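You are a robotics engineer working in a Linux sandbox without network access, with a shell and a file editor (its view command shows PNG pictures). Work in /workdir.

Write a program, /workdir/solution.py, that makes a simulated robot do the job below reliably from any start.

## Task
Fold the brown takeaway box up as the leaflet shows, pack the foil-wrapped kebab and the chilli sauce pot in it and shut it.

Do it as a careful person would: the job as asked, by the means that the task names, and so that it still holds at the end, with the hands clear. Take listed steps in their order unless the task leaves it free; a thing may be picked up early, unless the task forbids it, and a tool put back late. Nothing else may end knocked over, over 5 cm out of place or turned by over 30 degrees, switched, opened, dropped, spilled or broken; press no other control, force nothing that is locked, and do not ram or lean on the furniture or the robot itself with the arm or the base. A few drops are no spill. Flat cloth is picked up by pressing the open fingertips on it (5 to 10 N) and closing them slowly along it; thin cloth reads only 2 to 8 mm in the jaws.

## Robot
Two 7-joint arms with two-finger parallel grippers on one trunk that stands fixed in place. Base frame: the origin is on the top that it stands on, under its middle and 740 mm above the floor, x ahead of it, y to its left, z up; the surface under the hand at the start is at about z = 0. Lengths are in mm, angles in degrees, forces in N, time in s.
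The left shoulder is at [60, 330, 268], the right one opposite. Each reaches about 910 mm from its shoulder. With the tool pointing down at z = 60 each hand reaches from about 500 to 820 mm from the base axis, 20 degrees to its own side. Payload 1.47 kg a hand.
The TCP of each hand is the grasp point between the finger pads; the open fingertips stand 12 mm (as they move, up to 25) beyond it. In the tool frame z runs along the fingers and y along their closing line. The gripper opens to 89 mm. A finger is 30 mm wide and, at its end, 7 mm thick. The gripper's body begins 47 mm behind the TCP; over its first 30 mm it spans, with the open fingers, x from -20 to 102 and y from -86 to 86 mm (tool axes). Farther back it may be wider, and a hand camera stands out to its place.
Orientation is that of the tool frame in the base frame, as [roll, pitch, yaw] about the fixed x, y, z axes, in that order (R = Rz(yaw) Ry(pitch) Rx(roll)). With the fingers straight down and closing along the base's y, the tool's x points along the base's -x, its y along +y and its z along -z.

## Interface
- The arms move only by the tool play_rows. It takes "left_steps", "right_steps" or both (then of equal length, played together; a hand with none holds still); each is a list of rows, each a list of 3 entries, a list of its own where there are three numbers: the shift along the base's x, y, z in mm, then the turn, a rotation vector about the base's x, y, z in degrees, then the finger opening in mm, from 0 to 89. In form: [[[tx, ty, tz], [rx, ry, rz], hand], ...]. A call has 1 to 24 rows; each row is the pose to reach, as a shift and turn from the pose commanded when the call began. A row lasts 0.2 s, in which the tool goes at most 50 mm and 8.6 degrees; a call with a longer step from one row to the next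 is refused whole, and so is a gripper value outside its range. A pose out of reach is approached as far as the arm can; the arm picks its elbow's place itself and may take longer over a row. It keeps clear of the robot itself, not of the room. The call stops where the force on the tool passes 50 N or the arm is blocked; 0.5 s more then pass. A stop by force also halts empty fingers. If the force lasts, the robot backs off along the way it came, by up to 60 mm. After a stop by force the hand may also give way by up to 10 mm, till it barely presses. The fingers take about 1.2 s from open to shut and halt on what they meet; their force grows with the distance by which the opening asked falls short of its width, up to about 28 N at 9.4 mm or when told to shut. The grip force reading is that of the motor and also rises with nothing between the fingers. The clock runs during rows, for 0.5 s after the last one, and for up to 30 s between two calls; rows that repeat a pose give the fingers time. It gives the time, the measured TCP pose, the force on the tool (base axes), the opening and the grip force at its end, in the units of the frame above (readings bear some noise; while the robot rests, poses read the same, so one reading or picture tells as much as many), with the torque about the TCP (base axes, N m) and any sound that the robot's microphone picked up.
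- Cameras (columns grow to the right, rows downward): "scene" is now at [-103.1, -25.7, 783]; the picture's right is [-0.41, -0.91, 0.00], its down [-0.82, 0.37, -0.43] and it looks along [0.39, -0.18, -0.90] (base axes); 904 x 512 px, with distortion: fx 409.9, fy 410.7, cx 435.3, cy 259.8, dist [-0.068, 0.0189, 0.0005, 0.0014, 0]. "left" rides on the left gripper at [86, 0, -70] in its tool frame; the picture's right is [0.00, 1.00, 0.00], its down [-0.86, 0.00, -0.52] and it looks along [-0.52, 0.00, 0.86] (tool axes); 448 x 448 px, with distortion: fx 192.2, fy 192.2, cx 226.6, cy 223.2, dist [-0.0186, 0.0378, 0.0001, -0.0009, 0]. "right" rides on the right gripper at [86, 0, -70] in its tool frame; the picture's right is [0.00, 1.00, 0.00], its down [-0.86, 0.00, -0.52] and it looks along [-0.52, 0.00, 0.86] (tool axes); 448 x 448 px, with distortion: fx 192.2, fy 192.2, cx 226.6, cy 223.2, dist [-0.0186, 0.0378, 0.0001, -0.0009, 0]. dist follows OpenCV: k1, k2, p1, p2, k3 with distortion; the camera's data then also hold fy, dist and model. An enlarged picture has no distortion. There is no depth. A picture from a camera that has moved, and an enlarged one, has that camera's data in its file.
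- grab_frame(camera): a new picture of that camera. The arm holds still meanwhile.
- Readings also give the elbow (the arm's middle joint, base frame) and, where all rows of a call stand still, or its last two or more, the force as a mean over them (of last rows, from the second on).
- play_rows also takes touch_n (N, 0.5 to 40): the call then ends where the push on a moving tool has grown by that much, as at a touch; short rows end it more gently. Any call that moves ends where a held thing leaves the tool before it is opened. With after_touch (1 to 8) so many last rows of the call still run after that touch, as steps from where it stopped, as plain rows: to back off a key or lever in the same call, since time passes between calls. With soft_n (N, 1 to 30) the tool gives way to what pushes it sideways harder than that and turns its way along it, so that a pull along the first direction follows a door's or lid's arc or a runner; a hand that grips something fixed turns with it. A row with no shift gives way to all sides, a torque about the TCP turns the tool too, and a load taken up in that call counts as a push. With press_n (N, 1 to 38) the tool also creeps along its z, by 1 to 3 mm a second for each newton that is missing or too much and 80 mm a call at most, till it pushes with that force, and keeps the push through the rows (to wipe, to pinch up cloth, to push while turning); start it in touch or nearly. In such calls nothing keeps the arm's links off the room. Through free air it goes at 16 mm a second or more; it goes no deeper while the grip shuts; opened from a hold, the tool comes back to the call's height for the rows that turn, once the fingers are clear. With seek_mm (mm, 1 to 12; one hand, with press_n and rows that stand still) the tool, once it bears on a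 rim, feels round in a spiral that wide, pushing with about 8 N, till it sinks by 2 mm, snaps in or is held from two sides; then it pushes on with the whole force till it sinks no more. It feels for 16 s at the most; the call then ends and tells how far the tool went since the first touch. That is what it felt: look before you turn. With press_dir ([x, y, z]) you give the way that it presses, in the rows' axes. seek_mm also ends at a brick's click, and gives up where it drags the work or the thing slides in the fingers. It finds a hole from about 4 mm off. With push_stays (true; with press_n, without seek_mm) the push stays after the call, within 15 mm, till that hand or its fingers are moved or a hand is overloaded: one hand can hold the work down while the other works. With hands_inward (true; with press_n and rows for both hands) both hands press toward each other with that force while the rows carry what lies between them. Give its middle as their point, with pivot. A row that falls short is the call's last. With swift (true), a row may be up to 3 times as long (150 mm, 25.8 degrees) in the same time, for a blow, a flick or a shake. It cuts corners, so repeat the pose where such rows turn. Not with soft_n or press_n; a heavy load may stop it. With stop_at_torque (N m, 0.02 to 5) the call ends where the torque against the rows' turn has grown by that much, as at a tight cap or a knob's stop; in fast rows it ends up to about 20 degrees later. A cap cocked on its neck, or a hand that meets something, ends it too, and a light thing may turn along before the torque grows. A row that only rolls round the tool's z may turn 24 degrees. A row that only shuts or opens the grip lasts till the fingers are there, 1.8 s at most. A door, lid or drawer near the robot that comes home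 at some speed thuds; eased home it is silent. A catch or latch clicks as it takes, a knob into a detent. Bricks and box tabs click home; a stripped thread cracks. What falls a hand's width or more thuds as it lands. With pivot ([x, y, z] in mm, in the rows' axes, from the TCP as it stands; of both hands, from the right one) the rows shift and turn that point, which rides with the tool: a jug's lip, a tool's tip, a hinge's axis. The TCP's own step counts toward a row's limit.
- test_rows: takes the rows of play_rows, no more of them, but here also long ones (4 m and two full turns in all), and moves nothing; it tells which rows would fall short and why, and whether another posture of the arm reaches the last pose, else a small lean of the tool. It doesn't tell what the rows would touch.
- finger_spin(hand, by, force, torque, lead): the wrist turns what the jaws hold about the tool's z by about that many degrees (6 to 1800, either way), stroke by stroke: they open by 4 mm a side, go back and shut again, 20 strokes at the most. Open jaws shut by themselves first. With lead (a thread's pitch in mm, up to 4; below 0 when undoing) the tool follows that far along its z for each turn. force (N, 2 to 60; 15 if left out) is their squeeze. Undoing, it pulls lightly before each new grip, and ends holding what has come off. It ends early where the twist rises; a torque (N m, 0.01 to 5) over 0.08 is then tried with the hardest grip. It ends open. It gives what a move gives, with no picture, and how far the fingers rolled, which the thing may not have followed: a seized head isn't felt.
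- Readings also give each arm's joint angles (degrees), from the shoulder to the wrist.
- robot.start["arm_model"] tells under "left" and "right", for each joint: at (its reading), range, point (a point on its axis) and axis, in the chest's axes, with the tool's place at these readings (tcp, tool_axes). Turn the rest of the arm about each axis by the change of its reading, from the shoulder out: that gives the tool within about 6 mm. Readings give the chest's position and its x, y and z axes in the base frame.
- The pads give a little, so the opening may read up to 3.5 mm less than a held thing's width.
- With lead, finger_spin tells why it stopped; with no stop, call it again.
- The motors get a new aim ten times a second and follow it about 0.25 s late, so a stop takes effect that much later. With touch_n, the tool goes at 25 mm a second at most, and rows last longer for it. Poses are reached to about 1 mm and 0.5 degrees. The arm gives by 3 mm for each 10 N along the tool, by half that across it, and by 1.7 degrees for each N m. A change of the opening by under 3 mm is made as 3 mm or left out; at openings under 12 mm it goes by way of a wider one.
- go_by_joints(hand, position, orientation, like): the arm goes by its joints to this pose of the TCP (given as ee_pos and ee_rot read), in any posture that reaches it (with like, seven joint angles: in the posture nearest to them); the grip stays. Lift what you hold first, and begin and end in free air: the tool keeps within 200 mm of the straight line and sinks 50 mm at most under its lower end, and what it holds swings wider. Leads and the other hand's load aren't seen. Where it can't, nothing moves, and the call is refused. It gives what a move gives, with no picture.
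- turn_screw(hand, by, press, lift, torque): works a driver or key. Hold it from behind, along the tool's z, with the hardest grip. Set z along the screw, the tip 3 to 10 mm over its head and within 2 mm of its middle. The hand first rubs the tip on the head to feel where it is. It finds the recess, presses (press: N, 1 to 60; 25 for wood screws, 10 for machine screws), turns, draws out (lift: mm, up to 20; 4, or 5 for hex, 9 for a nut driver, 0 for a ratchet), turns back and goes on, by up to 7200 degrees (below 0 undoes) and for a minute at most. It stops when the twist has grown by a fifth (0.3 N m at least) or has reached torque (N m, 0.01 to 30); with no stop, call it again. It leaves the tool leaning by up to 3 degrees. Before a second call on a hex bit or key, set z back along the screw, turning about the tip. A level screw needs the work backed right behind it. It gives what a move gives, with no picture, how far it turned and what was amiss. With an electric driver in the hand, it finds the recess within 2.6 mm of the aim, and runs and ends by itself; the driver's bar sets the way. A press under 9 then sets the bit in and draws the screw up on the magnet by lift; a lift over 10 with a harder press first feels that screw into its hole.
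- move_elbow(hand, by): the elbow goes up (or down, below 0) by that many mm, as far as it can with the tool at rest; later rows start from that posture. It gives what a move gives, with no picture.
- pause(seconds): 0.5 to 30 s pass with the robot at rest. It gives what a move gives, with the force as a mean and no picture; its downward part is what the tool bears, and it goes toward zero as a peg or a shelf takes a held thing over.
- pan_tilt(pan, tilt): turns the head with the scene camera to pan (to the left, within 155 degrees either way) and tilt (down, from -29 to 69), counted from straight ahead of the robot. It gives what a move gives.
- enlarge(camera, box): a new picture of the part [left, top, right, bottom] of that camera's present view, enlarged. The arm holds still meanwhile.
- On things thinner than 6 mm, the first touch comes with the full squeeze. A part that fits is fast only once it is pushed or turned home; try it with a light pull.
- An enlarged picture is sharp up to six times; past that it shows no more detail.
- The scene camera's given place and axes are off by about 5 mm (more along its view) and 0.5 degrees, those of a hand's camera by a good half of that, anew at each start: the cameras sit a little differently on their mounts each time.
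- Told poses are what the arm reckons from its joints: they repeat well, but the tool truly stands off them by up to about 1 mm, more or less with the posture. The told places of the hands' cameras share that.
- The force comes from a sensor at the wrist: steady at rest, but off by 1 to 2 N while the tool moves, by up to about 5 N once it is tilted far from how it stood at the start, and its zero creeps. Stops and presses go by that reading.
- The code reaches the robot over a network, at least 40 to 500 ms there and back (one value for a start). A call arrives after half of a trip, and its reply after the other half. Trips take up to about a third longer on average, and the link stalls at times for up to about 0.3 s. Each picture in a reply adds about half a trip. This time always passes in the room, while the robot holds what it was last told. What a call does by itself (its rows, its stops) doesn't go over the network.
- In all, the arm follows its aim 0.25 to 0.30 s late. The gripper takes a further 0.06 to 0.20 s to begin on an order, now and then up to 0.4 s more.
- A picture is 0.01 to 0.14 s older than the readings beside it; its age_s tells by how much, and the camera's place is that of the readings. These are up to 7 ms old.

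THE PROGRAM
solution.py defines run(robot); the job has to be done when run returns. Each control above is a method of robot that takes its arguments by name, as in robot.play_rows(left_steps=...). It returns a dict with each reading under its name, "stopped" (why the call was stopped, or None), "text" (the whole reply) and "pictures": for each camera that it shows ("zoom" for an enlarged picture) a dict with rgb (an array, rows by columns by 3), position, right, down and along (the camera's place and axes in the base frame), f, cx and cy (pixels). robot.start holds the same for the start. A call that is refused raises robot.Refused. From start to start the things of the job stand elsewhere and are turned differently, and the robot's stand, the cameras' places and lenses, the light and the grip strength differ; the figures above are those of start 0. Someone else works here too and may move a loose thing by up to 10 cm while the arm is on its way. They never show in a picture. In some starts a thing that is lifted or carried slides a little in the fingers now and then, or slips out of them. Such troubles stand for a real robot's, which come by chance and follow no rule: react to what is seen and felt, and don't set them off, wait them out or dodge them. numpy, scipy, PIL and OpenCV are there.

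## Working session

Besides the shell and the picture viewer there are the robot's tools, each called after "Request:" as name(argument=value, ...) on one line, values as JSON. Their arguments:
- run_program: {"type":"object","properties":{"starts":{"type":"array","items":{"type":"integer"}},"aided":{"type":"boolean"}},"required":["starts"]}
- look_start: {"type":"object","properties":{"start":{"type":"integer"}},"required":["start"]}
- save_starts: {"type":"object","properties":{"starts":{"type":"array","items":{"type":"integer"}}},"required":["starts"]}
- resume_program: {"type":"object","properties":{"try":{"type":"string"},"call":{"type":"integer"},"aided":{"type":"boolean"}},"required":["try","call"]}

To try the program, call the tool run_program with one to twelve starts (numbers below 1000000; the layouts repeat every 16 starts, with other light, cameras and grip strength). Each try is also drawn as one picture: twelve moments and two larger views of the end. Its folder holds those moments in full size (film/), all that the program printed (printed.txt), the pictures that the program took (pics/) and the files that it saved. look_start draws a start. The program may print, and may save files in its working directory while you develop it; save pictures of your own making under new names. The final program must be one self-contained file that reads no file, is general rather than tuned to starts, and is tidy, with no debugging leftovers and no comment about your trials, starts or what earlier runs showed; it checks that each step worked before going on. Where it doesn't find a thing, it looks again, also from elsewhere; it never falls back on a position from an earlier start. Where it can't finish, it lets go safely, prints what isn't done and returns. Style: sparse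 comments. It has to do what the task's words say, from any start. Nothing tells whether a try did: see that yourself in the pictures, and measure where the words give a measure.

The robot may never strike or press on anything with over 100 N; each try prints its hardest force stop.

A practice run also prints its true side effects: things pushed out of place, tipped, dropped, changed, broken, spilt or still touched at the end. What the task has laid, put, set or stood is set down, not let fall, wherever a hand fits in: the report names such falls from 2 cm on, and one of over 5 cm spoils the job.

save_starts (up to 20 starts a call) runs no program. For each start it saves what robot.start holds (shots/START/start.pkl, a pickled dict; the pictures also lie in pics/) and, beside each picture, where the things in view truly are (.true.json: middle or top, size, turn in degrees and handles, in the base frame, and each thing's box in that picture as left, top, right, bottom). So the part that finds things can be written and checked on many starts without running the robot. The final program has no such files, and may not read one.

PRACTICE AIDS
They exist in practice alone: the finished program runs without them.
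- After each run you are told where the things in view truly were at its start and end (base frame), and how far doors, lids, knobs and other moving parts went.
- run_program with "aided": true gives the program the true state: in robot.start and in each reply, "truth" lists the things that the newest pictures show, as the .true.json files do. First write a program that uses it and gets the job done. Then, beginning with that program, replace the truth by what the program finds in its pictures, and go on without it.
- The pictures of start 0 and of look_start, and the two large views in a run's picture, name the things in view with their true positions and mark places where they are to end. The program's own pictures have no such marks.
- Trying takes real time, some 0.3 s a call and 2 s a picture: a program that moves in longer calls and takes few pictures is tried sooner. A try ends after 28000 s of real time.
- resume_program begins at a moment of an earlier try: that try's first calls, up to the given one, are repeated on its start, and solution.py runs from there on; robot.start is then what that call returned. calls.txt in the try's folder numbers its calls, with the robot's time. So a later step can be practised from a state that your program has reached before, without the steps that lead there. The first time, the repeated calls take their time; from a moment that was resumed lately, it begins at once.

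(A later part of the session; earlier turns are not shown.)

```bash
cd /workdir && cat steps.py
```

```text
def away(b, hand, point, *yaws):
    """Of these camera directions, the one that leaves the wrist most room."""
    out = b.arms[hand].outward(point)
    return min(yaws, key=lambda yaw: abs(wrap(yaw - out)))


def hold(b, hand, point, R, opening=60, newtons=18, above=90, **options):
    b.move(hand, (point + EZ * above, R, opening), (point + EZ * 10,))
    b.touch(hand, -EZ * 20, 3, 2)
    b.press(hand, newtons, stays=True, **options)


def release(b, hand, height=150):
    b.leave(hand, EZ * 15)
    b.shift(hand, EZ * (height - b.pose(hand)[0][2]))


def shift_kebab(b, hand, at, yaw, to, to_yaw):
    cam = away(b, hand, at, yaw, yaw + 180)
    b.grip(hand, 75)
    b.swing(hand, np.r_[at[:2], 160], down(cam))
    b.move(hand, (np.r_[at[:2], 4],))
    b.move(hand, (np.r_[at[:2], 4], None, 44), (np.r_[at[:2], 4], None, 33), (None,), (None,), step=5)
    print('grip', b.last[hand + '_grip_width'], b.last[hand + '_finger_force'])
    R = down(away(b, hand, to, to_yaw, to_yaw + 180))
    b.move(hand, (np.r_[at[:2], 12],), (np.r_[to[:2], 12], R), (np.r_[to[:2], 4],), step=20)
    b.move(hand, (None, None, 70), (None,), (None,))
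    b.shift(hand, EZ * 150)


def catch_edge(b, hand, start, inward, length):
    """Lifts a flat flap by 12 mm, by the friction of a finger on its edge. Gives the pose where it met the edge."""
    for push in (7, 9, 11):
        b.move(hand, (start + EZ * 30,), (start + EZ * 9,))
        b.touch(hand, -EZ * 15, 2, 1)
        rest = b.force(hand)
        b.touch(hand, inward * 18, 4, 1)
        b.press(hand, push, inward)
        p = b.pose(hand)[0]
        b.move(hand, *[(p + inward * (1 + length - np.sqrt(length ** 2 - z * z)) + EZ * z,) for z in range(2, 13, 2)])
        print('catch', push, (rest - b.force(hand)) @ inward)
        if (rest - b.force(hand)) @ inward > 2.5:
            return p
    raise Failed("the flap could not be lifted")


def raise_front(b, f, hand):
    s, far = f.side(hand), OTHER[hand]
    b.grip(far, 85)
    b.swing(far, f.at(-28, 0, 160), f.tool(180 - s * 1, -3))
    b.grip(hand, 0)
    b.swing(hand, f.at(139, s * 35, 160), f.tool(s * 90, -1))
    hold(b, far, f.at(-28, 0, 0), None, 85)
    p = f.local(catch_edge(b, hand, f.at(139, s * 35, 0), -f.R[:, 0], WALL))
    b.tell('edge', hand, far)
    hinge = p - [7 + WALL, 0, 0]

    def pad(radius, angle, lean, opening):
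        at = hinge + [radius * cos(angle) - opening / 2 * cos(lean), 0, radius * sin(angle) + opening / 2 * sin(lean)]
        return f.at(*at), f.tool(s * 90, lean), opening

    b.move(hand, *[(f.at(*(hinge + [7 + (WALL - 1) * cos(a), 0, (WALL - 1) * sin(a)])),) for a in range(16, 49, 4)], step=8)
    b.tell('arc', hand, far)
    b.move(hand, pad(80, 35, 2.5, 0), pad(85, 22, 10, 0))
    b.sync(hand)
    b.move(hand, pad(80, 22, 20, 55), pad(70, 4, 20, 55))
    b.tell('rest', hand, far)
    b.move(hand, pad(56, 6, 20, 55), *[pad(r, a, 20, 55) for r, a in ((50, 15), (47, 30), (44, 45))], step=5)
    b.tell('arc2', hand, far)
    b.move(hand, pad(40, 60, 20, 35), pad(35, 67, 20, 14), pad(35, 70, 20, 0), *[(None,)] * 4, step=5)
    b.tell('grip', hand, far)
    assert b.last[hand + '_grip_width'] > 0.3
    release(b, far, 200)


def wall_pose(f, side, y, radius, angle, lean, reach=0.0, lean_y=0.0):
    """The finger's leading corner on the outside of the front (side 1) or back wall."""
    corner = f.at(side * (HALF_X + radius * cos(angle) + sin(angle)), y, 1 + radius * sin(angle) - cos(angle))
    R = f.R @ rot(EY, side * lean) @ rot(EX, -lean_y) @ down(180)
    return corner - side * 15 * R[:, 0] + reach * R[:, 2], R, 0


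def overfold_front(b, f, hand, y):
    start = wall_pose(f, 1, y, 68, 22, 12)
    b.move(hand, (start[0] + EZ * 90, start[1], 0), start)
    b.move(hand, *[wall_pose(f, 1, y, 50, a, 12) for a in (35, 50, 65, 80, 95)],
           *[wall_pose(f, 1, y, 50, a, 12 - (a - 95) * 0.2) for a in (110, 120, 130, 140)], step=10)
    b.move(hand, wall_pose(f, 1, y, 50, 153, 2), step=3)
    b.call("pause", seconds=14)
    b.tell('front', hand)
    b.move(hand, *[wall_pose(f, 1, y, 50, a, 5) for a in range(140, 60, -10)], step=10)
    b.shift(hand, EZ * 70)
    b.tell('front done', hand)


def raise_back(b, f, hand, y):
    ly = f.side(hand) * 20
    start = wall_pose(f, -1, 0, 250, 0, 12, 22, ly)
    b.move(hand, (f.at(-200, 0, 120), start[1], 0), (start[0] + EZ * 70,), start)
    b.touch(hand, f.R[:, 0] * 22, 1.5, 1.5)
    b.tell('tuck', hand)
    r = -f.local(b.tip(hand) - 22 * start[1][:, 2] - 15 * start[1][:, 0])[0] - HALF_X
    print('r', r)
    b.move(hand, *[wall_pose(f, -1, 0, r - 0.5 - min(a, 40) / 10, a, 12 + a / 3, 22, ly * (1 - a / 90)) for a in range(3, 91, 3)], step=15)
    b.tell('90', hand)
    b.move(hand, wall_pose(f, -1, y, 50, 92, 42), step=15)
    b.move(hand, *[wall_pose(f, -1, y, 50, a, 42 - (a - 92) * 0.55) for a in (100, 110, 120, 130, 140, 146, 150, 153, 156)], step=8)
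    b.call("pause", seconds=14)
    b.tell('back', hand)
    b.move(hand, *[wall_pose(f, -1, y, 50, a, min(52, 42 - (a - 92) * 0.55)) for a in range(140, 60, -10)], step=10)
    b.tell('back', hand)


def take_front(b, f, hand):
    t = f.side(hand)
    R = f.tool(t * 90)
    b.move(hand, (f.at(68, t * 70, 100), R, 50), (f.at(68, t * 70, 36),))
    b.move(hand, (f.at(HALF_X, t * 70, 36), None, 20), (None, None, 0), *[(None,)] * 4, step=5)
    b.tell('took', hand)
    assert b.last[hand + '_grip_width'] > 0.3


def drop_front(b, f, hand):
    b.move(hand, (None, None, 40), (None,), (None,))
    b.shift(hand, EZ * 70)


def ear_pose(f, side, t, angle, radius, z, R):
    """The fingertips on the outside of the ear of the front (side 1) or back wall, at the box's end t."""
    normal = f.R @ [side * cos(angle), t * sin(angle), 0]
    gap = 1 + 15 * abs(normal @ R[:, 0]) + 7 * abs(normal @ R[:, 1])
    return f.at(side * (HALF_X - radius * sin(angle)), t * (98.5 + radius * cos(angle)), z) + gap * normal, R, 0


def fold_ears(b, f, hand):
    t = f.side(hand)

    def back(angle, radius=46, z=15):
        return ear_pose(f, -1, t, angle, radius, z, f.tool(t * np.interp(angle, (-10, 110), (140, 25)),
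                        np.interp(angle, (0, 90), (-4, 8)), t * np.interp(angle, (60, 150), (28, 12))))

    def front(angle, radius=44, z=13):
        return ear_pose(f, 1, t, angle, radius, z, f.tool(180 + t * np.clip(angle, 0, 130)))

    b.move(hand, (f.at(20, t * 225, 100), f.tool(t * 100, 0, t * 20), 0), (f.at(-100, t * 205, 40), back(-30)[1]), back(-30))
    b.move(hand, *[back(a) for a in range(-15, 151, 15)], back(156), step=10)
    b.call("pause", seconds=12)
    b.tell('back ear', hand)
    b.move(hand, back(135), back(110), back(80), (f.at(10, t * 140, 30),), (f.at(85, t * 150, 85), f.tool(t * 90)), step=15)
    b.tell('ear', hand)
    b.move(hand, front(-30, 44, 85), front(-30))
    b.move(hand, *[front(a) for a in range(-15, 136, 15)], front(150), step=10)
    b.call("pause", seconds=12)
    b.tell('front ear', hand)
    b.move(hand, front(125), front(100), front(70), front(60, 60, 90), step=15)
    b.tell('ear', hand)


def tilt_front(b, f, hand, angle):
    p, R, _ = b.pose(hand)
    hinge = f.at(HALF_X, 0, 1)
    by = np.degrees(np.arctan2(R[:, 2] @ f.R[:, 0], -R[2, 2])) + 90 - angle
    b.move(hand, *[(hinge + T @ (p - hinge), T @ R) for T in (rot(f.R[:, 1], by * k / 4) for k in range(1, 5))])


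def roll_side(b, f, hand):
    t = f.side(hand)

    def inner_finger(x, y, z, lean, opening):
        return f.at(x, t * (y + opening / 2 * cos(lean)), z - opening / 2 * sin(lean)), f.tool(180, 8, t * lean), opening

    def under(angle, radius=123.0, lean=28):
        x = np.interp(angle, (3, 25), (-25, 38))
        y, z = 101 + radius * cos(angle), 1 + radius * sin(angle)
        return inner_finger(x, y + 13 * cos(lean) - 20 * sin(lean), z - 13 * sin(lean) - 20 * cos(lean), lean, 0)

    def over(angle, lean=25, radius=42):
        gap = 1 + max(0, 8.5 * cos(angle + lean))
        y, z = 99 - radius * sin(angle) + gap * cos(angle), 62 + radius * cos(angle) + gap * sin(angle)
        return inner_finger(38, y, z, lean, (102.5 - y) / cos(lean) if angle >= 90 else 50)

    start = under(0, 140)
    b.move(hand, (f.at(50, t * 250, 110), start[1], 0), (start[0] + EZ * 50,), start)
    b.move(hand, *[under(a, 121) for a in range(0, 91, 5)], step=12)
    b.tell('upright', hand)
    b.move(hand, *[over(a, np.interp(a, (90, 160), (25, 0))) for a in (0, 10, 20, 35, 50, 65, 80, *range(90, 161, 10))], step=8)
    b.tell('rolled', hand)
    b.move(hand, (f.at(38, t * 98.5, 22), None, 0), *[(None,)] * 4, step=30)
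    b.tell('shut', hand); print(b.last[hand + '_grip_width'], b.last[hand + '_finger_force'])
    b.move(hand, (None, None, 40), (None,), (None,))
    b.move(hand, (f.at(45, t * 98.5, 80),), (f.at(45, t * 98.5, 80), f.tool(t * 90), 0), (f.at(10, t * 98, 70),))
    b.touch(hand, -EZ * 15, 3, 1)
    b.press(hand, 10)
    b.tell('pressed', hand)
    b.leave(hand, EZ * 30)


def carry(b, hand, f, frames):
    p, R, _ = b.pose(hand)
    local, tool = f.local(p), f.R.T @ R
    b.move(hand, *[(g.at(*local), g.R @ tool) for g in frames], step=15, turn=5)
    return frames[-1]



def swap(b, f, hand):
    take_front(b, f, hand)
    drop_front(b, f, OTHER[hand])
    b.shift(OTHER[hand], -f.side(hand) * 60 * f.R[:, 1])


def pick(b, hand, at, R, wide, narrow):
    b.grip(hand, wide)
    b.swing(hand, np.r_[at[:2], 150], R)
    b.move(hand, (at + EZ * 45,), step=30)
    b.move(hand, (at,), step=10)
    b.move(hand, (at, None, narrow + 7), (at, None, narrow), (None,), (None,), (None,), step=5)
    print('grip', b.last[hand + '_grip_width'], b.last[hand + '_finger_force'])
    b.shift(hand, EZ * 100, step=15, loaded=True)
    b.call('pause', seconds=0.5)
    print('lifted', b.last[hand + '_grip_width'], b.last[hand + '_finger_force'], b.force(hand)); b.q(hand)


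def put(b, f, hand, x, z, R, wide):
    t = f.side(hand)
    b.move(hand, (f.at(-10, t * 270, 100), R), (f.at(max(x, 10), t * 150, 100),), (f.at(x, 0, 95),), step=20, turn=6, loaded=True)
    b.move(hand, (f.at(x, 0, z + 10),), step=15, loaded=True)
    print(b.touch(hand, -EZ * 16, 1.5, 1), b.tip(hand)[2] - z); b.q(hand)
    b.move(hand, (None, None, wide), (None,), (None,))
    b.move(hand, (f.at(x, 0, 90),), (f.at(15, t * 100, 100),), (f.at(15, t * 230, 130),), step=20)


LID, TUCK = 123.5, 55.0


def lid_point(f, y, lid, fold=0.0, along=0.0):
    """A point of the tuck flap, with the lid raised by so many degrees."""
    return f.at(-HALF_X + LID * cos(lid) + along * cos(lid - fold), y, WALL + 1 + LID * sin(lid) + along * sin(lid - fold))


def take_tuck(b, f, hand, camera=90):
    t = f.side(hand)
    at = lid_point(f, t * 58, 91, 0, 30)
    b.move(hand, (f.at(0, t * 220, 265), f.tool(t * camera), 60), (at + EZ * 50,), (at,))
    b.move(hand, (None, None, 20), (None, None, 0), *[(None,)] * 4, step=5)
    b.tell('took', hand)
    assert b.last[hand + '_grip_width'] > 0.3


def drop_tuck(b, f, hand):
    b.move(hand, (None, None, 40), (None,), (None,))
    p = b.pose(hand)[0] - 45 * b.pose(hand)[1][:, 2]
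    b.move(hand, (p,), (f.at(-20, f.side(hand) * 200, 265), down(split(b.pose(hand)[1])[1])))


def fold_wing(b, f, hand):
    t = f.side(hand)

    def wing(angle, radius=40):
        R = f.tool(t * np.interp(angle, (-10, 110), (125, 52)), np.interp(angle, (0, 110), (0, 14)), t * 17)
        p, *rest = ear_pose(f, -1, t, angle, radius, 150, R)
        return p + f.R @ [-2, -t * 5.5, 0], *rest

    b.move(hand, (f.at(-20, t * 200, 230), wing(-30)[1], 0), (f.at(-105, t * 185, 200),), wing(-30))
    b.move(hand, *[wing(a) for a in range(-15, 151, 15)], wing(158), step=10)
    b.call("pause", seconds=12)
    b.tell('wing', hand)
    b.move(hand, wing(135), wing(110), wing(75), (f.at(-10, t * 170, 200),), step=15)
    b.tell('wing', hand)


def pin_box(b, f, hand):
    t = f.side(hand)
    b.move(hand, (f.at(35, t * 170, 150), f.tool(t * 90, 0, t * 20), 0), (f.at(35, t * 111, 69),))
    b.touch(hand, -EZ * 16, 3, 1)
    b.press(hand, 12, stays=True, soft_n=2)
    b.tell('pinned', hand)


def crease_tuck(b, f, hand):
    t = f.side(hand)

    def held(lid, fold):
        return lid_point(f, t * 58, lid, fold, 30), f.tool(-t * 90, 90 - lid + fold)

    b.move(hand, *[held(91 + 30 * k, 93 * k) for k in np.linspace(0, 1, 13)[1:]], step=10)
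    b.call("pause", seconds=12)
    b.tell('tuck', hand); b.q(hand)
    b.move(hand, *[held(121 - 31 * k, 93 - 41 * k) for k in np.linspace(0, 1, 7)[1:]], step=10)
    drop_tuck(b, f, hand)
    b.tell('tuck', hand)


def straddle(f, y, R, lid, depth, front):
    """Open fingers over the tuck's crease: the rear tip on the lid, so far below it; the front one so far ahead of it."""
    rear = (depth * cos(lid) + 1) / sin(lid)
    return lid_point(f, y, lid) + f.R @ [(front - rear) / 2, 0, -depth], R, front + rear


def shut_lid(b, f, hand):
    t = f.side(hand)
    y, R = t * 25, f.tool(t * 90)

    def wide(lid, depth):
        return straddle(f, y, R, lid, depth, 88 - (depth * cos(lid) + 1) / sin(lid))

    def fold(lid, angle, radius):
        return straddle(f, y, R, lid, radius * sin(angle - lid), radius * cos(angle - lid) + 1)

    b.move(hand, (wide(104, 15)[0] + EZ * 80, R, 88), wide(104, 15), step=20)
    for ls in ((96, 88, 80, 72), (64, 56), (48,)):
        b.move(hand, *[wide(a, 15) for a in ls], step=10); b.tell('lid %d' % ls[-1], hand)
    b.move(hand, wide(40, 9), straddle(f, y, R, 40, 7, 44), step=8); b.tell('over', hand)
    b.move(hand, fold(40, 62, 43), fold(40, 75, 41), fold(39, 90, 38), step=6); b.tell('90', hand)
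    b.move(hand, fold(37, 102, 35), fold(33, 109, 32), step=6); b.tell('109', hand)
    b.move(hand, fold(28, 110, 30), fold(24, 110, 28), fold(20, 108, 25), step=4); b.tell('in', hand)
    b.move(hand, fold(16, 104, 20), step=4); b.tell('16', hand)
    half = b.opening[hand] / 2
    for x, z in ((5, 74), (25, 71), (42, 68)):
        b.move(hand, (f.at(x + half, y, z),), step=6); b.tell('slide', hand)
    b.touch(hand, -EZ * 15, 5, 1); b.tell('down', hand)
    b.call("pause", seconds=12); b.tell('dwell', hand)
    b.leave(hand, EZ * 50); b.tell('up', hand)
```

```bash
cd /workdir && cat vision.py && cat dev.py && cat mk.sh
```

```text
EAR = [(3, 0), (57, 0), (57, 33), (42.5, 58.5), (7, 58.5), (3, 55)]
WING = [(2, 0), (6, 12), (16, 26), (31, 39), (52, 50), (75, 51.5), (101, 51.5), (119, 0)]
TUCK_FLAP = [(0, -89), (38, -88), (50, -81), (55, -70), (55, 70), (50, 81), (38, 88), (0, 89)]
INNER_WALL = [(0, -61), (58.5, -58), (58.5, 58), (0, 61)]


def panels(folds):
    """The corners of each panel in the box's frame, given the angles of its creases."""
    def across(side, angle):
        return np.array([side * cos(angle), 0, sin(angle)])

    def along(t, angle):
        return np.array([0, t * cos(angle), sin(angle)])

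    def sheet(origin, u, v, outline):
        return origin + np.array(outline, float) @ np.array([u, v])

    def strip(length, half):
        return [(0, -half), (length, -half), (length, half), (0, half)]

    def flap(origin, side, angle, t, fold, outline):
        return sheet(origin, across(side, angle), t * EY * cos(fold) + across(side, angle + 90) * sin(fold), outline)

    front, back = folds.get("front", 0), folds.get("back", 0)
    lid = back + folds.get("lid", 0)
    front_foot, back_foot = np.array([HALF_X, 0, 1]), np.array([-HALF_X, 0, 1])
    hinge = back_foot + WALL * across(-1, back)
    parts = {"base": sheet(back_foot, EX, EY, strip(2 * HALF_X, HALF_Y)),
             "front": sheet(front_foot, across(1, front), EY, strip(WALL - 0.5, 98.5)),
             "back": sheet(back_foot, across(-1, back), EY, strip(WALL, 98.5)),
             "lid": sheet(hinge, across(-1, lid), EY, strip(LID, 93)),
             "tuck": sheet(hinge + LID * across(-1, lid), across(-1, lid + folds.get("tuck", 0)), EY, TUCK_FLAP)}
    for t in (-1, 1):
        parts["front ear", t] = flap(front_foot + t * 98.5 * EY, 1, front, t, folds.get(("ears", t), 0), EAR)
        parts["back ear", t] = flap(back_foot + t * 98.5 * EY, -1, back, t, folds.get(("ears", t), 0), EAR)
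        parts["wing", t] = flap(hinge + t * 93 * EY, -1, lid, t, folds.get(("wing", t), 0), WING)
        side, foot = folds.get(("side", t), 0), np.array([0, t * HALF_Y, 1])
        parts["side", t] = sheet(foot, along(t, side), EX, strip(WALL + 0.5, 64))
        top = foot + (WALL + 0.5) * along(t, side)
        parts["top", t] = sheet(top, along(t, 2 * side), EX, strip(4.5, 61))
        parts["inner", t] = sheet(top + 4.5 * along(t, 2 * side), along(t, 3 * side), EX, INNER_WALL)
    return parts


def settled(folds):
    """The panels whose places the folds tell exactly: those that lie flat or are locked."""
    names = ["base"] + [(name, t) for name in ("side", "top", "inner") for t in (-1, 1)]
    if not folds.get("back"):
        names += ["back", "lid", "tuck"] + [(name, t) for name in ("back ear", "wing") for t in (-1, 1)]
    if not folds.get("front"):
        names += ["front", ("front ear", -1), ("front ear", 1)]
    elif folds.get(("side", -1)) or folds.get(("side", 1)):
        names += ["front", "back"]
    return names


def sample(image, uv):
    uv = np.asarray(uv, np.float32)
    rows = uv.reshape(-1, uv.shape[-2], 2) if uv.ndim > 2 else uv[None]
    values = cv2.remap(image, rows[..., 0], rows[..., 1], cv2.INTER_LINEAR, borderValue=0)
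    return values.reshape(uv.shape[:-1] + image.shape[2:])


def blur(image, sigma):
    return cv2.GaussianBlur(image, (0, 0), sigma)


def disc(radius):
    return cv2.getStructuringElement(cv2.MORPH_ELLIPSE, (2 * int(radius) + 1,) * 2)


def grid(x0, x1, y0, y1, step, z=0.0):
    x, y = np.meshgrid(np.arange(x0, x1, step), np.arange(y0, y1, step), indexing="ij")
    return np.dstack([x, y, np.full(x.shape, z)]).astype(float)


class View:
    """A picture, white-balanced on the table, and the camera that took it."""

    def __init__(self, camera, shot, mount, links, white=None):
        self.camera, self.shot, self.mount, self.links = camera, shot, mount, links
        rgb = shot["rgb"].astype(np.float32) + 1
        if white is None:
            seen = sample(blur(rgb, 1), self.project(grid(120, 320, -430, 430, 8))).reshape(-1, 3)
            seen = seen[(seen[:, 1] > 40) & (np.abs(seen[:, 0] - seen[:, 2]) < 0.28 * seen[:, 1])]
            white = np.median(seen[seen[:, 1] >= np.percentile(seen[:, 1], 40)], axis=0)
        self.white, self.rgb = white, rgb / white
        self.tint = self.rgb @ np.float32([1, -1.3, 0.3])
        self.card = np.clip(blur(self.tint, 1.2) / blur(self.rgb[..., 1], 1.2) / 0.105, 0, 1.3)

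    def place(self, mount=None):
        mount = self.mount if mount is None else mount
        axes = np.array([self.shot["right"], self.shot["down"], self.shot["along"]], float)
        return self.shot["position"] + mount[:3] @ axes, Rotation.from_rotvec(np.radians(mount[3:])).as_matrix().T @ axes

    def project(self, points, mount=None):
        position, axes = self.place(mount)
        x, y, z = np.moveaxis((np.asarray(points, float) - position) @ axes.T, -1, 0)
        x, y = np.clip(x / np.maximum(z, 1), -3, 3), np.clip(y / np.maximum(z, 1), -3, 3)
        k1, k2, p1, p2, k3 = self.shot.get("dist", np.zeros(5))
        r2 = x * x + y * y
        scale = 1 + r2 * (k1 + r2 * (k2 + r2 * k3))
        x, y = x * scale + 2 * p1 * x * y + p2 * (r2 + 2 * x * x), y * scale + p1 * (r2 + 2 * y * y) + 2 * p2 * x * y
        return np.stack([self.shot["cx"] + self.shot["f"] * x, self.shot["cy"] + self.shot.get("fy", self.shot["f"]) * y], -1)

    def ground(self, uv, z=0.0):
        """The points at height z that these pixels show."""
        shot, (position, axes) = self.shot, self.place()
        K = np.array([[shot["f"], 0, shot["cx"]], [0, shot.get("fy", shot["f"]), shot["cy"]], [0, 0, 1]])
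        xy = cv2.undistortPoints(np.reshape(uv, (-1, 1, 2)).astype(float), K, np.array(shot.get("dist", np.zeros(5)), float))
        rays = xy[:, 0] @ axes[:2] + axes[2]
        return position + rays * (z - position[2]) / rays[:, 2:]

    def pixels_per_mm(self, point):
        position, axes = self.place()
        return self.shot["f"] / ((point - position) @ axes[2])

    def shows(self, points):
        """Which points are in the picture, not seen too flatly and not behind the robot."""
        position, uv = self.place()[0], self.project(points)
        clear = (blur(self.rgb.max(-1), 1.5) > 0.27).astype(np.uint8)
        if self.camera != "scene":
            clear[self.project(position + self.place()[1].T @ [0, 0.7, 1])[1].astype(int).clip(0):] = 0
        rays = points - position
        seen = (sample(cv2.erode(clear, disc(4), borderValue=0), uv) > 0) & (np.hypot(rays[..., 0], rays[..., 1]) < -1.5 * rays[..., 2])
        rays /= np.linalg.norm(rays, axis=-1, keepdims=True)
        for centre, radius in self.links:
            to = centre - position
            if np.linalg.norm(to) > 150:
                seen &= rays @ to < np.sqrt(to @ to - radius ** 2)
        return seen

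    def silhouette(self, f, polygons):
        mask = np.zeros(self.card.shape, np.uint8)
        for corners in polygons:
            cv2.fillPoly(mask, [np.round(self.project(f.world(corners)) * 16).astype(np.int32)], 1, shift=4)
        return mask

    def outline(self, f, folds):
        """Points of the settled panels on the box's silhouette, and the outward normals there in the picture."""
        parts, sure, points, tangents = panels(folds), settled(folds), [], []
        for name in sure:
            for a, b in zip(parts[name], np.roll(parts[name], -1, 0)):
                length = np.linalg.norm(b - a)
                steps = np.arange(4, length - 3, 4)
                points += [a + (b - a) * s / length for s in steps]
                tangents += [(b - a) / length] * len(steps)
        points = np.array(points)
        uv, scale = self.project(f.world(points)), self.pixels_per_mm(f.origin)
        normals = (self.project(f.world(points + tangents)) - uv) @ [[0, 1], [-1, 0]]
        normals /= np.linalg.norm(normals, axis=1, keepdims=True)
        loose = self.silhouette(f, [corners for name, corners in parts.items() if name not in sure])
        mask = self.silhouette(f, parts.values()) | cv2.dilate(loose, disc(4 * scale))
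        covered = [sum(sample(mask, uv + way * d * normals) for d in (2, 3 + 2 * scale, 3 + 5 * scale)) for way in (1, -1)]
        normals[covered[0] > covered[1]] *= -1
        keep = (np.minimum(*covered) == 0) & (np.maximum(*covered) == 3)
        return points[keep], normals[keep]

    def edges(self, f, folds, reach):
        """Where the card's edge is seen, within so many mm of the outline."""
        points, normals = self.outline(f, folds)
        uv = self.project(f.world(points))
        span = int(reach * self.pixels_per_mm(f.origin)) + 5
        offsets = np.arange(-span, span + 1)
        lines = uv[:, None] + offsets[:, None] * normals[:, None]
        card = sample(self.card, lines)
        drop = np.minimum(card[:, :-8], card[:, 2:-6]).clip(0, 1) - np.maximum(card[:, 8:], card[:, 6:-2])
        best = np.argmax(drop - 0.1 * np.abs(offsets[4:-4]) / span, axis=1)
        lines = uv[:, None] + (offsets[4 + best, None] + np.arange(-5, 6))[..., None] * normals[:, None]
        beside = normals[:, None] @ [[0, 1], [-1, 0]]
        tint = np.mean([sample(self.tint, lines + k * beside) for k in range(-2, 3)], axis=0)
        inside, outside = tint[:, :3].mean(1, keepdims=True), tint[:, -3:].mean(1, keepdims=True)
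        shift = ((tint[:, 2:-2] - outside) / np.maximum(inside - outside, 1e-3)).sum(1) - 3.5
        found = lines[:, 5] + shift[:, None] * normals
        keep = (drop.max(1) > 0.4) & (np.abs(shift) < 3) & (found > 6).all(1) & (found < np.array(self.card.shape[::-1]) - 7).all(1)
        return points[keep], normals[keep], found[keep]


def search(view, folds, guess, headings):
    """The rough pose at which the box's outline best parts card from the rest."""
    step, half = 4, 340
    seen = sample((view.card > 0.6).astype(np.float32), view.project(grid(-300, 800, -800, 800, step)))
    best, pose = -np.inf, guess
    for heading in headings:
        f = Frame(*guess.origin[:2], heading)
        points, normals = view.outline(f, folds)
        uv, template = view.project(f.world(points)), np.zeros((2 * half // step + 1,) * 2, np.float32)
        for depth in (-10, -5, 5, 10):
            spots = view.ground(uv + depth * view.pixels_per_mm(f.origin) * normals) - f.origin
            cells = np.clip(np.round((spots[:, :2] + half) / step).astype(int), 0, len(template) - 1)
            np.add.at(template, tuple(cells.T), -np.sign(depth))
        score = cv2.matchTemplate(seen, blur(template, 0.7), cv2.TM_CCORR)
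        i, j = np.unravel_index(np.argmax(score), score.shape)
        if score[i, j] > best:
            best, pose = score[i, j], Frame(i * step - 300 + half, j * step - 800 + half, heading)
    return pose


def fit(views, f, folds, calibrate=False):
    """The box's pose from its edges in these views, and how many edge points agree with it.
    To calibrate is to correct the mounts of their cameras as well."""
    cameras = {view.camera: view.mount for view in views} if calibrate else {}
    spread = np.r_[[0.7] * len(views), np.ravel([[5, 5, 7, 0.5, 0.5, 0.5] if c == "scene" else [3, 3, 4, 0.3, 0.3, 0.3] for c in cameras])]
    x = np.r_[f.origin[:2], f.heading, np.zeros(len(views)), np.ravel(list(cameras.values()))]

    def mounts(x):
        return dict(zip(cameras, x[3 + len(views):].reshape(-1, 6)))

    def misfit(x):
        return np.concatenate([((view.project(Frame(*x[:3]).world(points), mounts(x).get(view.camera)) - found) * normals).sum(1) + swell
                               for view, (points, normals, found), swell in zip(views, edges, x[3:])])

    for reach, slack in ((16, 4), (8, 1.5), (4, 1), (3, 1)):
        edges = [view.edges(Frame(*x[:3]), folds, reach) for view in views]
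        if sum(len(points) for points, *_ in edges) < 15:
            return f, 0
        start = x[:3].copy()

        def cost(x):
            miss = misfit(x) / slack
            return np.r_[np.sign(miss) * np.sqrt(np.log1p(miss ** 2)), (x[:3] - start) / 30, x[3:] / spread]

        x = least_squares(cost, x, method="lm").x
        for camera, mount in mounts(x).items():
            cameras[camera][:] = mount
    return Frame(*x[:3]), int((np.abs(misfit(x)) < 1.5).sum())


class Plan:
    """The table as one view shows it, seen from above at a given height."""
    STEP = 2.5

    def __init__(self, view, z, edge):
        self.points = grid(-40, edge - 4, -740, 740, self.STEP, z)
        uv, self.seen = view.project(self.points), view.shows(self.points)
        red, green, blue = np.moveaxis(blur(np.log(sample(view.rgb, uv) + 0.02), 0.7), -1, 0)
        self.light, self.cool = green, blue - red
        self.red = self.seen & (red - green > 0.45) & (green - blue < 0.3)
        self.green = self.seen & (green - red > 0.12) & (green - blue > 0.25)
        self.card = self.seen & (sample(view.card, uv) > 0.6) & (red - green < 0.4)
        self.pale = self.seen & (np.abs(red - green) < 0.09) & (np.abs(green - blue) < 0.13) & (green > -0.75)

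    def peak(self, score):
        cell = np.unravel_index(np.argmax(score), score.shape)
        return score[cell], self.points[cell] * [1, 1, 0]


def table_edge(view):
    points = grid(220, 620, -400, 400, 2)
    uv = view.project(points)
    rgb = sample(view.rgb, uv)
    solid = (sample(view.card, uv) > 0.6) | ((rgb.min(-1) > 0.6) & (np.ptp(rgb, axis=-1) < 0.1))
    share = blur(solid.astype(np.float32), 1).mean(1)
    drop = share[:-6] - share[6:]
    return points[np.argmax(drop) + 3, 0, 0] if drop.max() > 0.3 else None


def patch(yaw, u0, u1, v0, v1):
    i, j = np.mgrid[-36:37, -36:37] * Plan.STEP
    u, v = i * cos(yaw) + j * sin(yaw), j * cos(yaw) - i * sin(yaw)
    return np.clip(0.5 + np.minimum(np.minimum(u - u0, u1 - u), np.minimum(v - v0, v1 - v)) / Plan.STEP, 0, 1)


def mean_over(image, shape):
    return cv2.filter2D(image.astype(np.float32), -1, np.float32(shape / shape.sum()), borderType=cv2.BORDER_CONSTANT)


def find_kebab(view, edge):
    """The best match for a foil roll, whose top is lighter and bluer than all round it: (score, middle, direction)."""
    plan = Plan(view, 23, edge)
    pale = cv2.erode(plan.pale.astype(np.uint8), disc(1)).astype(np.float32)
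    sheen = plan.light + 5 * plan.cool
    sheen = pale * np.clip(sheen - blur(sheen * pale, 16) / (blur(pale, 16) + 1e-3), -0.3, 0.3)
    on_table = mean_over(plan.pale | plan.card | ~plan.seen, patch(0, -80, 80, -80, 80)) > 0.8

    def match(yaw):
        top = mean_over(sheen, patch(yaw, -64, 64, -14, 14))
        sides = np.maximum(*(mean_over(sheen, patch(yaw + way, -60, 60, 17, 29)) for way in (0, 180)))
        ends = np.mean([mean_over(sheen, patch(yaw + way, 68, 80, -14, 14)) for way in (0, 180)], axis=0)
        return *plan.peak(on_table * (top - 0.7 * sides - 0.3 * ends)), yaw

    yaw = max(map(match, range(0, 180, 10)), key=lambda found: found[0])[2]
    return max(map(match, range(yaw - 8, yaw + 9, 2)), key=lambda found: found[0])


def find_pots(view, edge):
    """The sauce pots in view: (colour, middle)."""
    plan, pots = Plan(view, 17, edge), []
    for colour, mask in (("red", plan.red), ("green", plan.green)):
        count, labels = cv2.connectedComponents(cv2.morphologyEx(mask.astype(np.uint8), cv2.MORPH_CLOSE, disc(3)))
        for blob in (labels == i for i in range(1, count)):
            rim = (cv2.dilate(blob.astype(np.uint8), disc(5)) > 0) & ~blob
            if 1100 < blob.sum() * Plan.STEP ** 2 < 3600 and plan.seen[rim].mean() > 0.85 and (plan.pale | plan.card)[rim].mean() > 0.4:
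                pots.append((colour, plan.points[blob].mean(0) * [1, 1, 0]))
    plan = Plan(view, POT_HEIGHT, edge)
    cells = np.stack(np.indices(plan.seen.shape)[::-1], -1)
    ways = np.array([(cos(a), sin(a)) for a in range(0, 360, 15)]) / Plan.STEP
    steps = [sample(plan.light * plan.pale - ~plan.pale, cells + 19 * way) - sample(plan.light * plan.seen, cells + 27 * way) for way in ways]
    score, middle = plan.peak(np.sort(steps, axis=0)[1:5].mean(0))
    return pots + [("white", middle)] * int(score > 0.08)

PIV={'front wall':(63.5,0),'back wall':(-63.5,0),'left outer wall':(0,-101),'right outer wall':(0,101)}
class Dev(Hands):
    def __init__(s,robot):
        super().__init__(robot); s.truth={}; s.note(robot.start); s.n=0; s.skip=()
    def note(s,r):
        if r.get('truth'):
            s.truth={t['name'].replace('brown takeaway box ','').replace('brown takeaway box','box'):t for t in r['truth']}
    def call(s,name,**k):
        r=super().call(name,**k); s.note(r); s.n+=1
        x=[l for l in r['text'].split('\n') if name not in('grab_frame','enlarge') and l and not l.startswith(('left_','right_','left joints','right joints','chest','head pan','time_s')) and 'as was asked' not in l]
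        if x: print('   [%d]'%s.n,' | '.join(x)[:200])
        return r
    def true_box(s):
        t=s.truth['box']; a=t['yaw']-90; c=np.array(t['centre'][:2],float)
        L=[(0,0)]; W=[c]
        for n,p in PIV.items():
            if n in s.truth: L.append(p); W.append(s.truth[n]['pivot'][:2])
        L=np.array(L,float); W=np.array(W,float)
        if len(L)>=3:
            l=L-L.mean(0); w=W-W.mean(0); a2=np.degrees(np.arctan2((l[:,0]*w[:,1]-l[:,1]*w[:,0]).sum(),(l*w).sum()))
            a+=np.clip((a2-a+180)%360-180,-.5,.5)
        c=(W-L@rot(EZ,a)[:2,:2].T).mean(0)
        return Frame(*c,a)
    def ang(s,skip=()):
        return ' '.join('%s=%.0f'%(n.replace('left ','L').replace('right ','R').replace(' wall','').replace(' ',''),t['now']) for n,t in sorted(s.truth.items()) if 'now' in t and abs(t['now'])>1.5 and not any(k in n for k in s.skip))
    def tell(s,tag,*hands):
        f=s.true_box(); t=s.truth['box']
        print('#%d'%s.n,tag,'box %.1f %.1f %.1f'%(*f.origin[:2],f.heading),('z%g tilt%g'%(t['centre'][2],t['tilt']) if t['tilt'] or t['centre'][2]>1 else ''),'|',s.ang(),*['| %s tip%s f%s'%(h[0],np.round(f.local(s.tip(h)),1).tolist(),np.round(s.force(h)@f.R,1).tolist()) for h in hands])
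    def snap(s,cam='scene',box=None):
        return s.call('grab_frame',camera=cam) if box is None else s.call('enlarge',camera=cam,box=box)
    def q(s,h): print('   q',h,s.last[h+'_joint angles'])
    def zoom(s,P,r=110,cam='scene'):
        c=s.snap(cam)['pictures'][cam]; d=np.asarray(P)-np.array(c['position']); z=d@c['along']
        u=c['cx']+c['f']*(d@c['right'])/z; v=c['cy']+c['f']*(d@c['down'])/z; k=c['f']*r/z
        H,W=c['rgb'].shape[:2]
        return s.snap(cam,[int(max(0,u-k)),int(max(0,v-k)),int(min(W,u+k)),int(min(H,v+k))])
#!/bin/bash
cd /workdir; cat core.py dev.py steps.py - > solution.py; python3 -m py_compile solution.py
```

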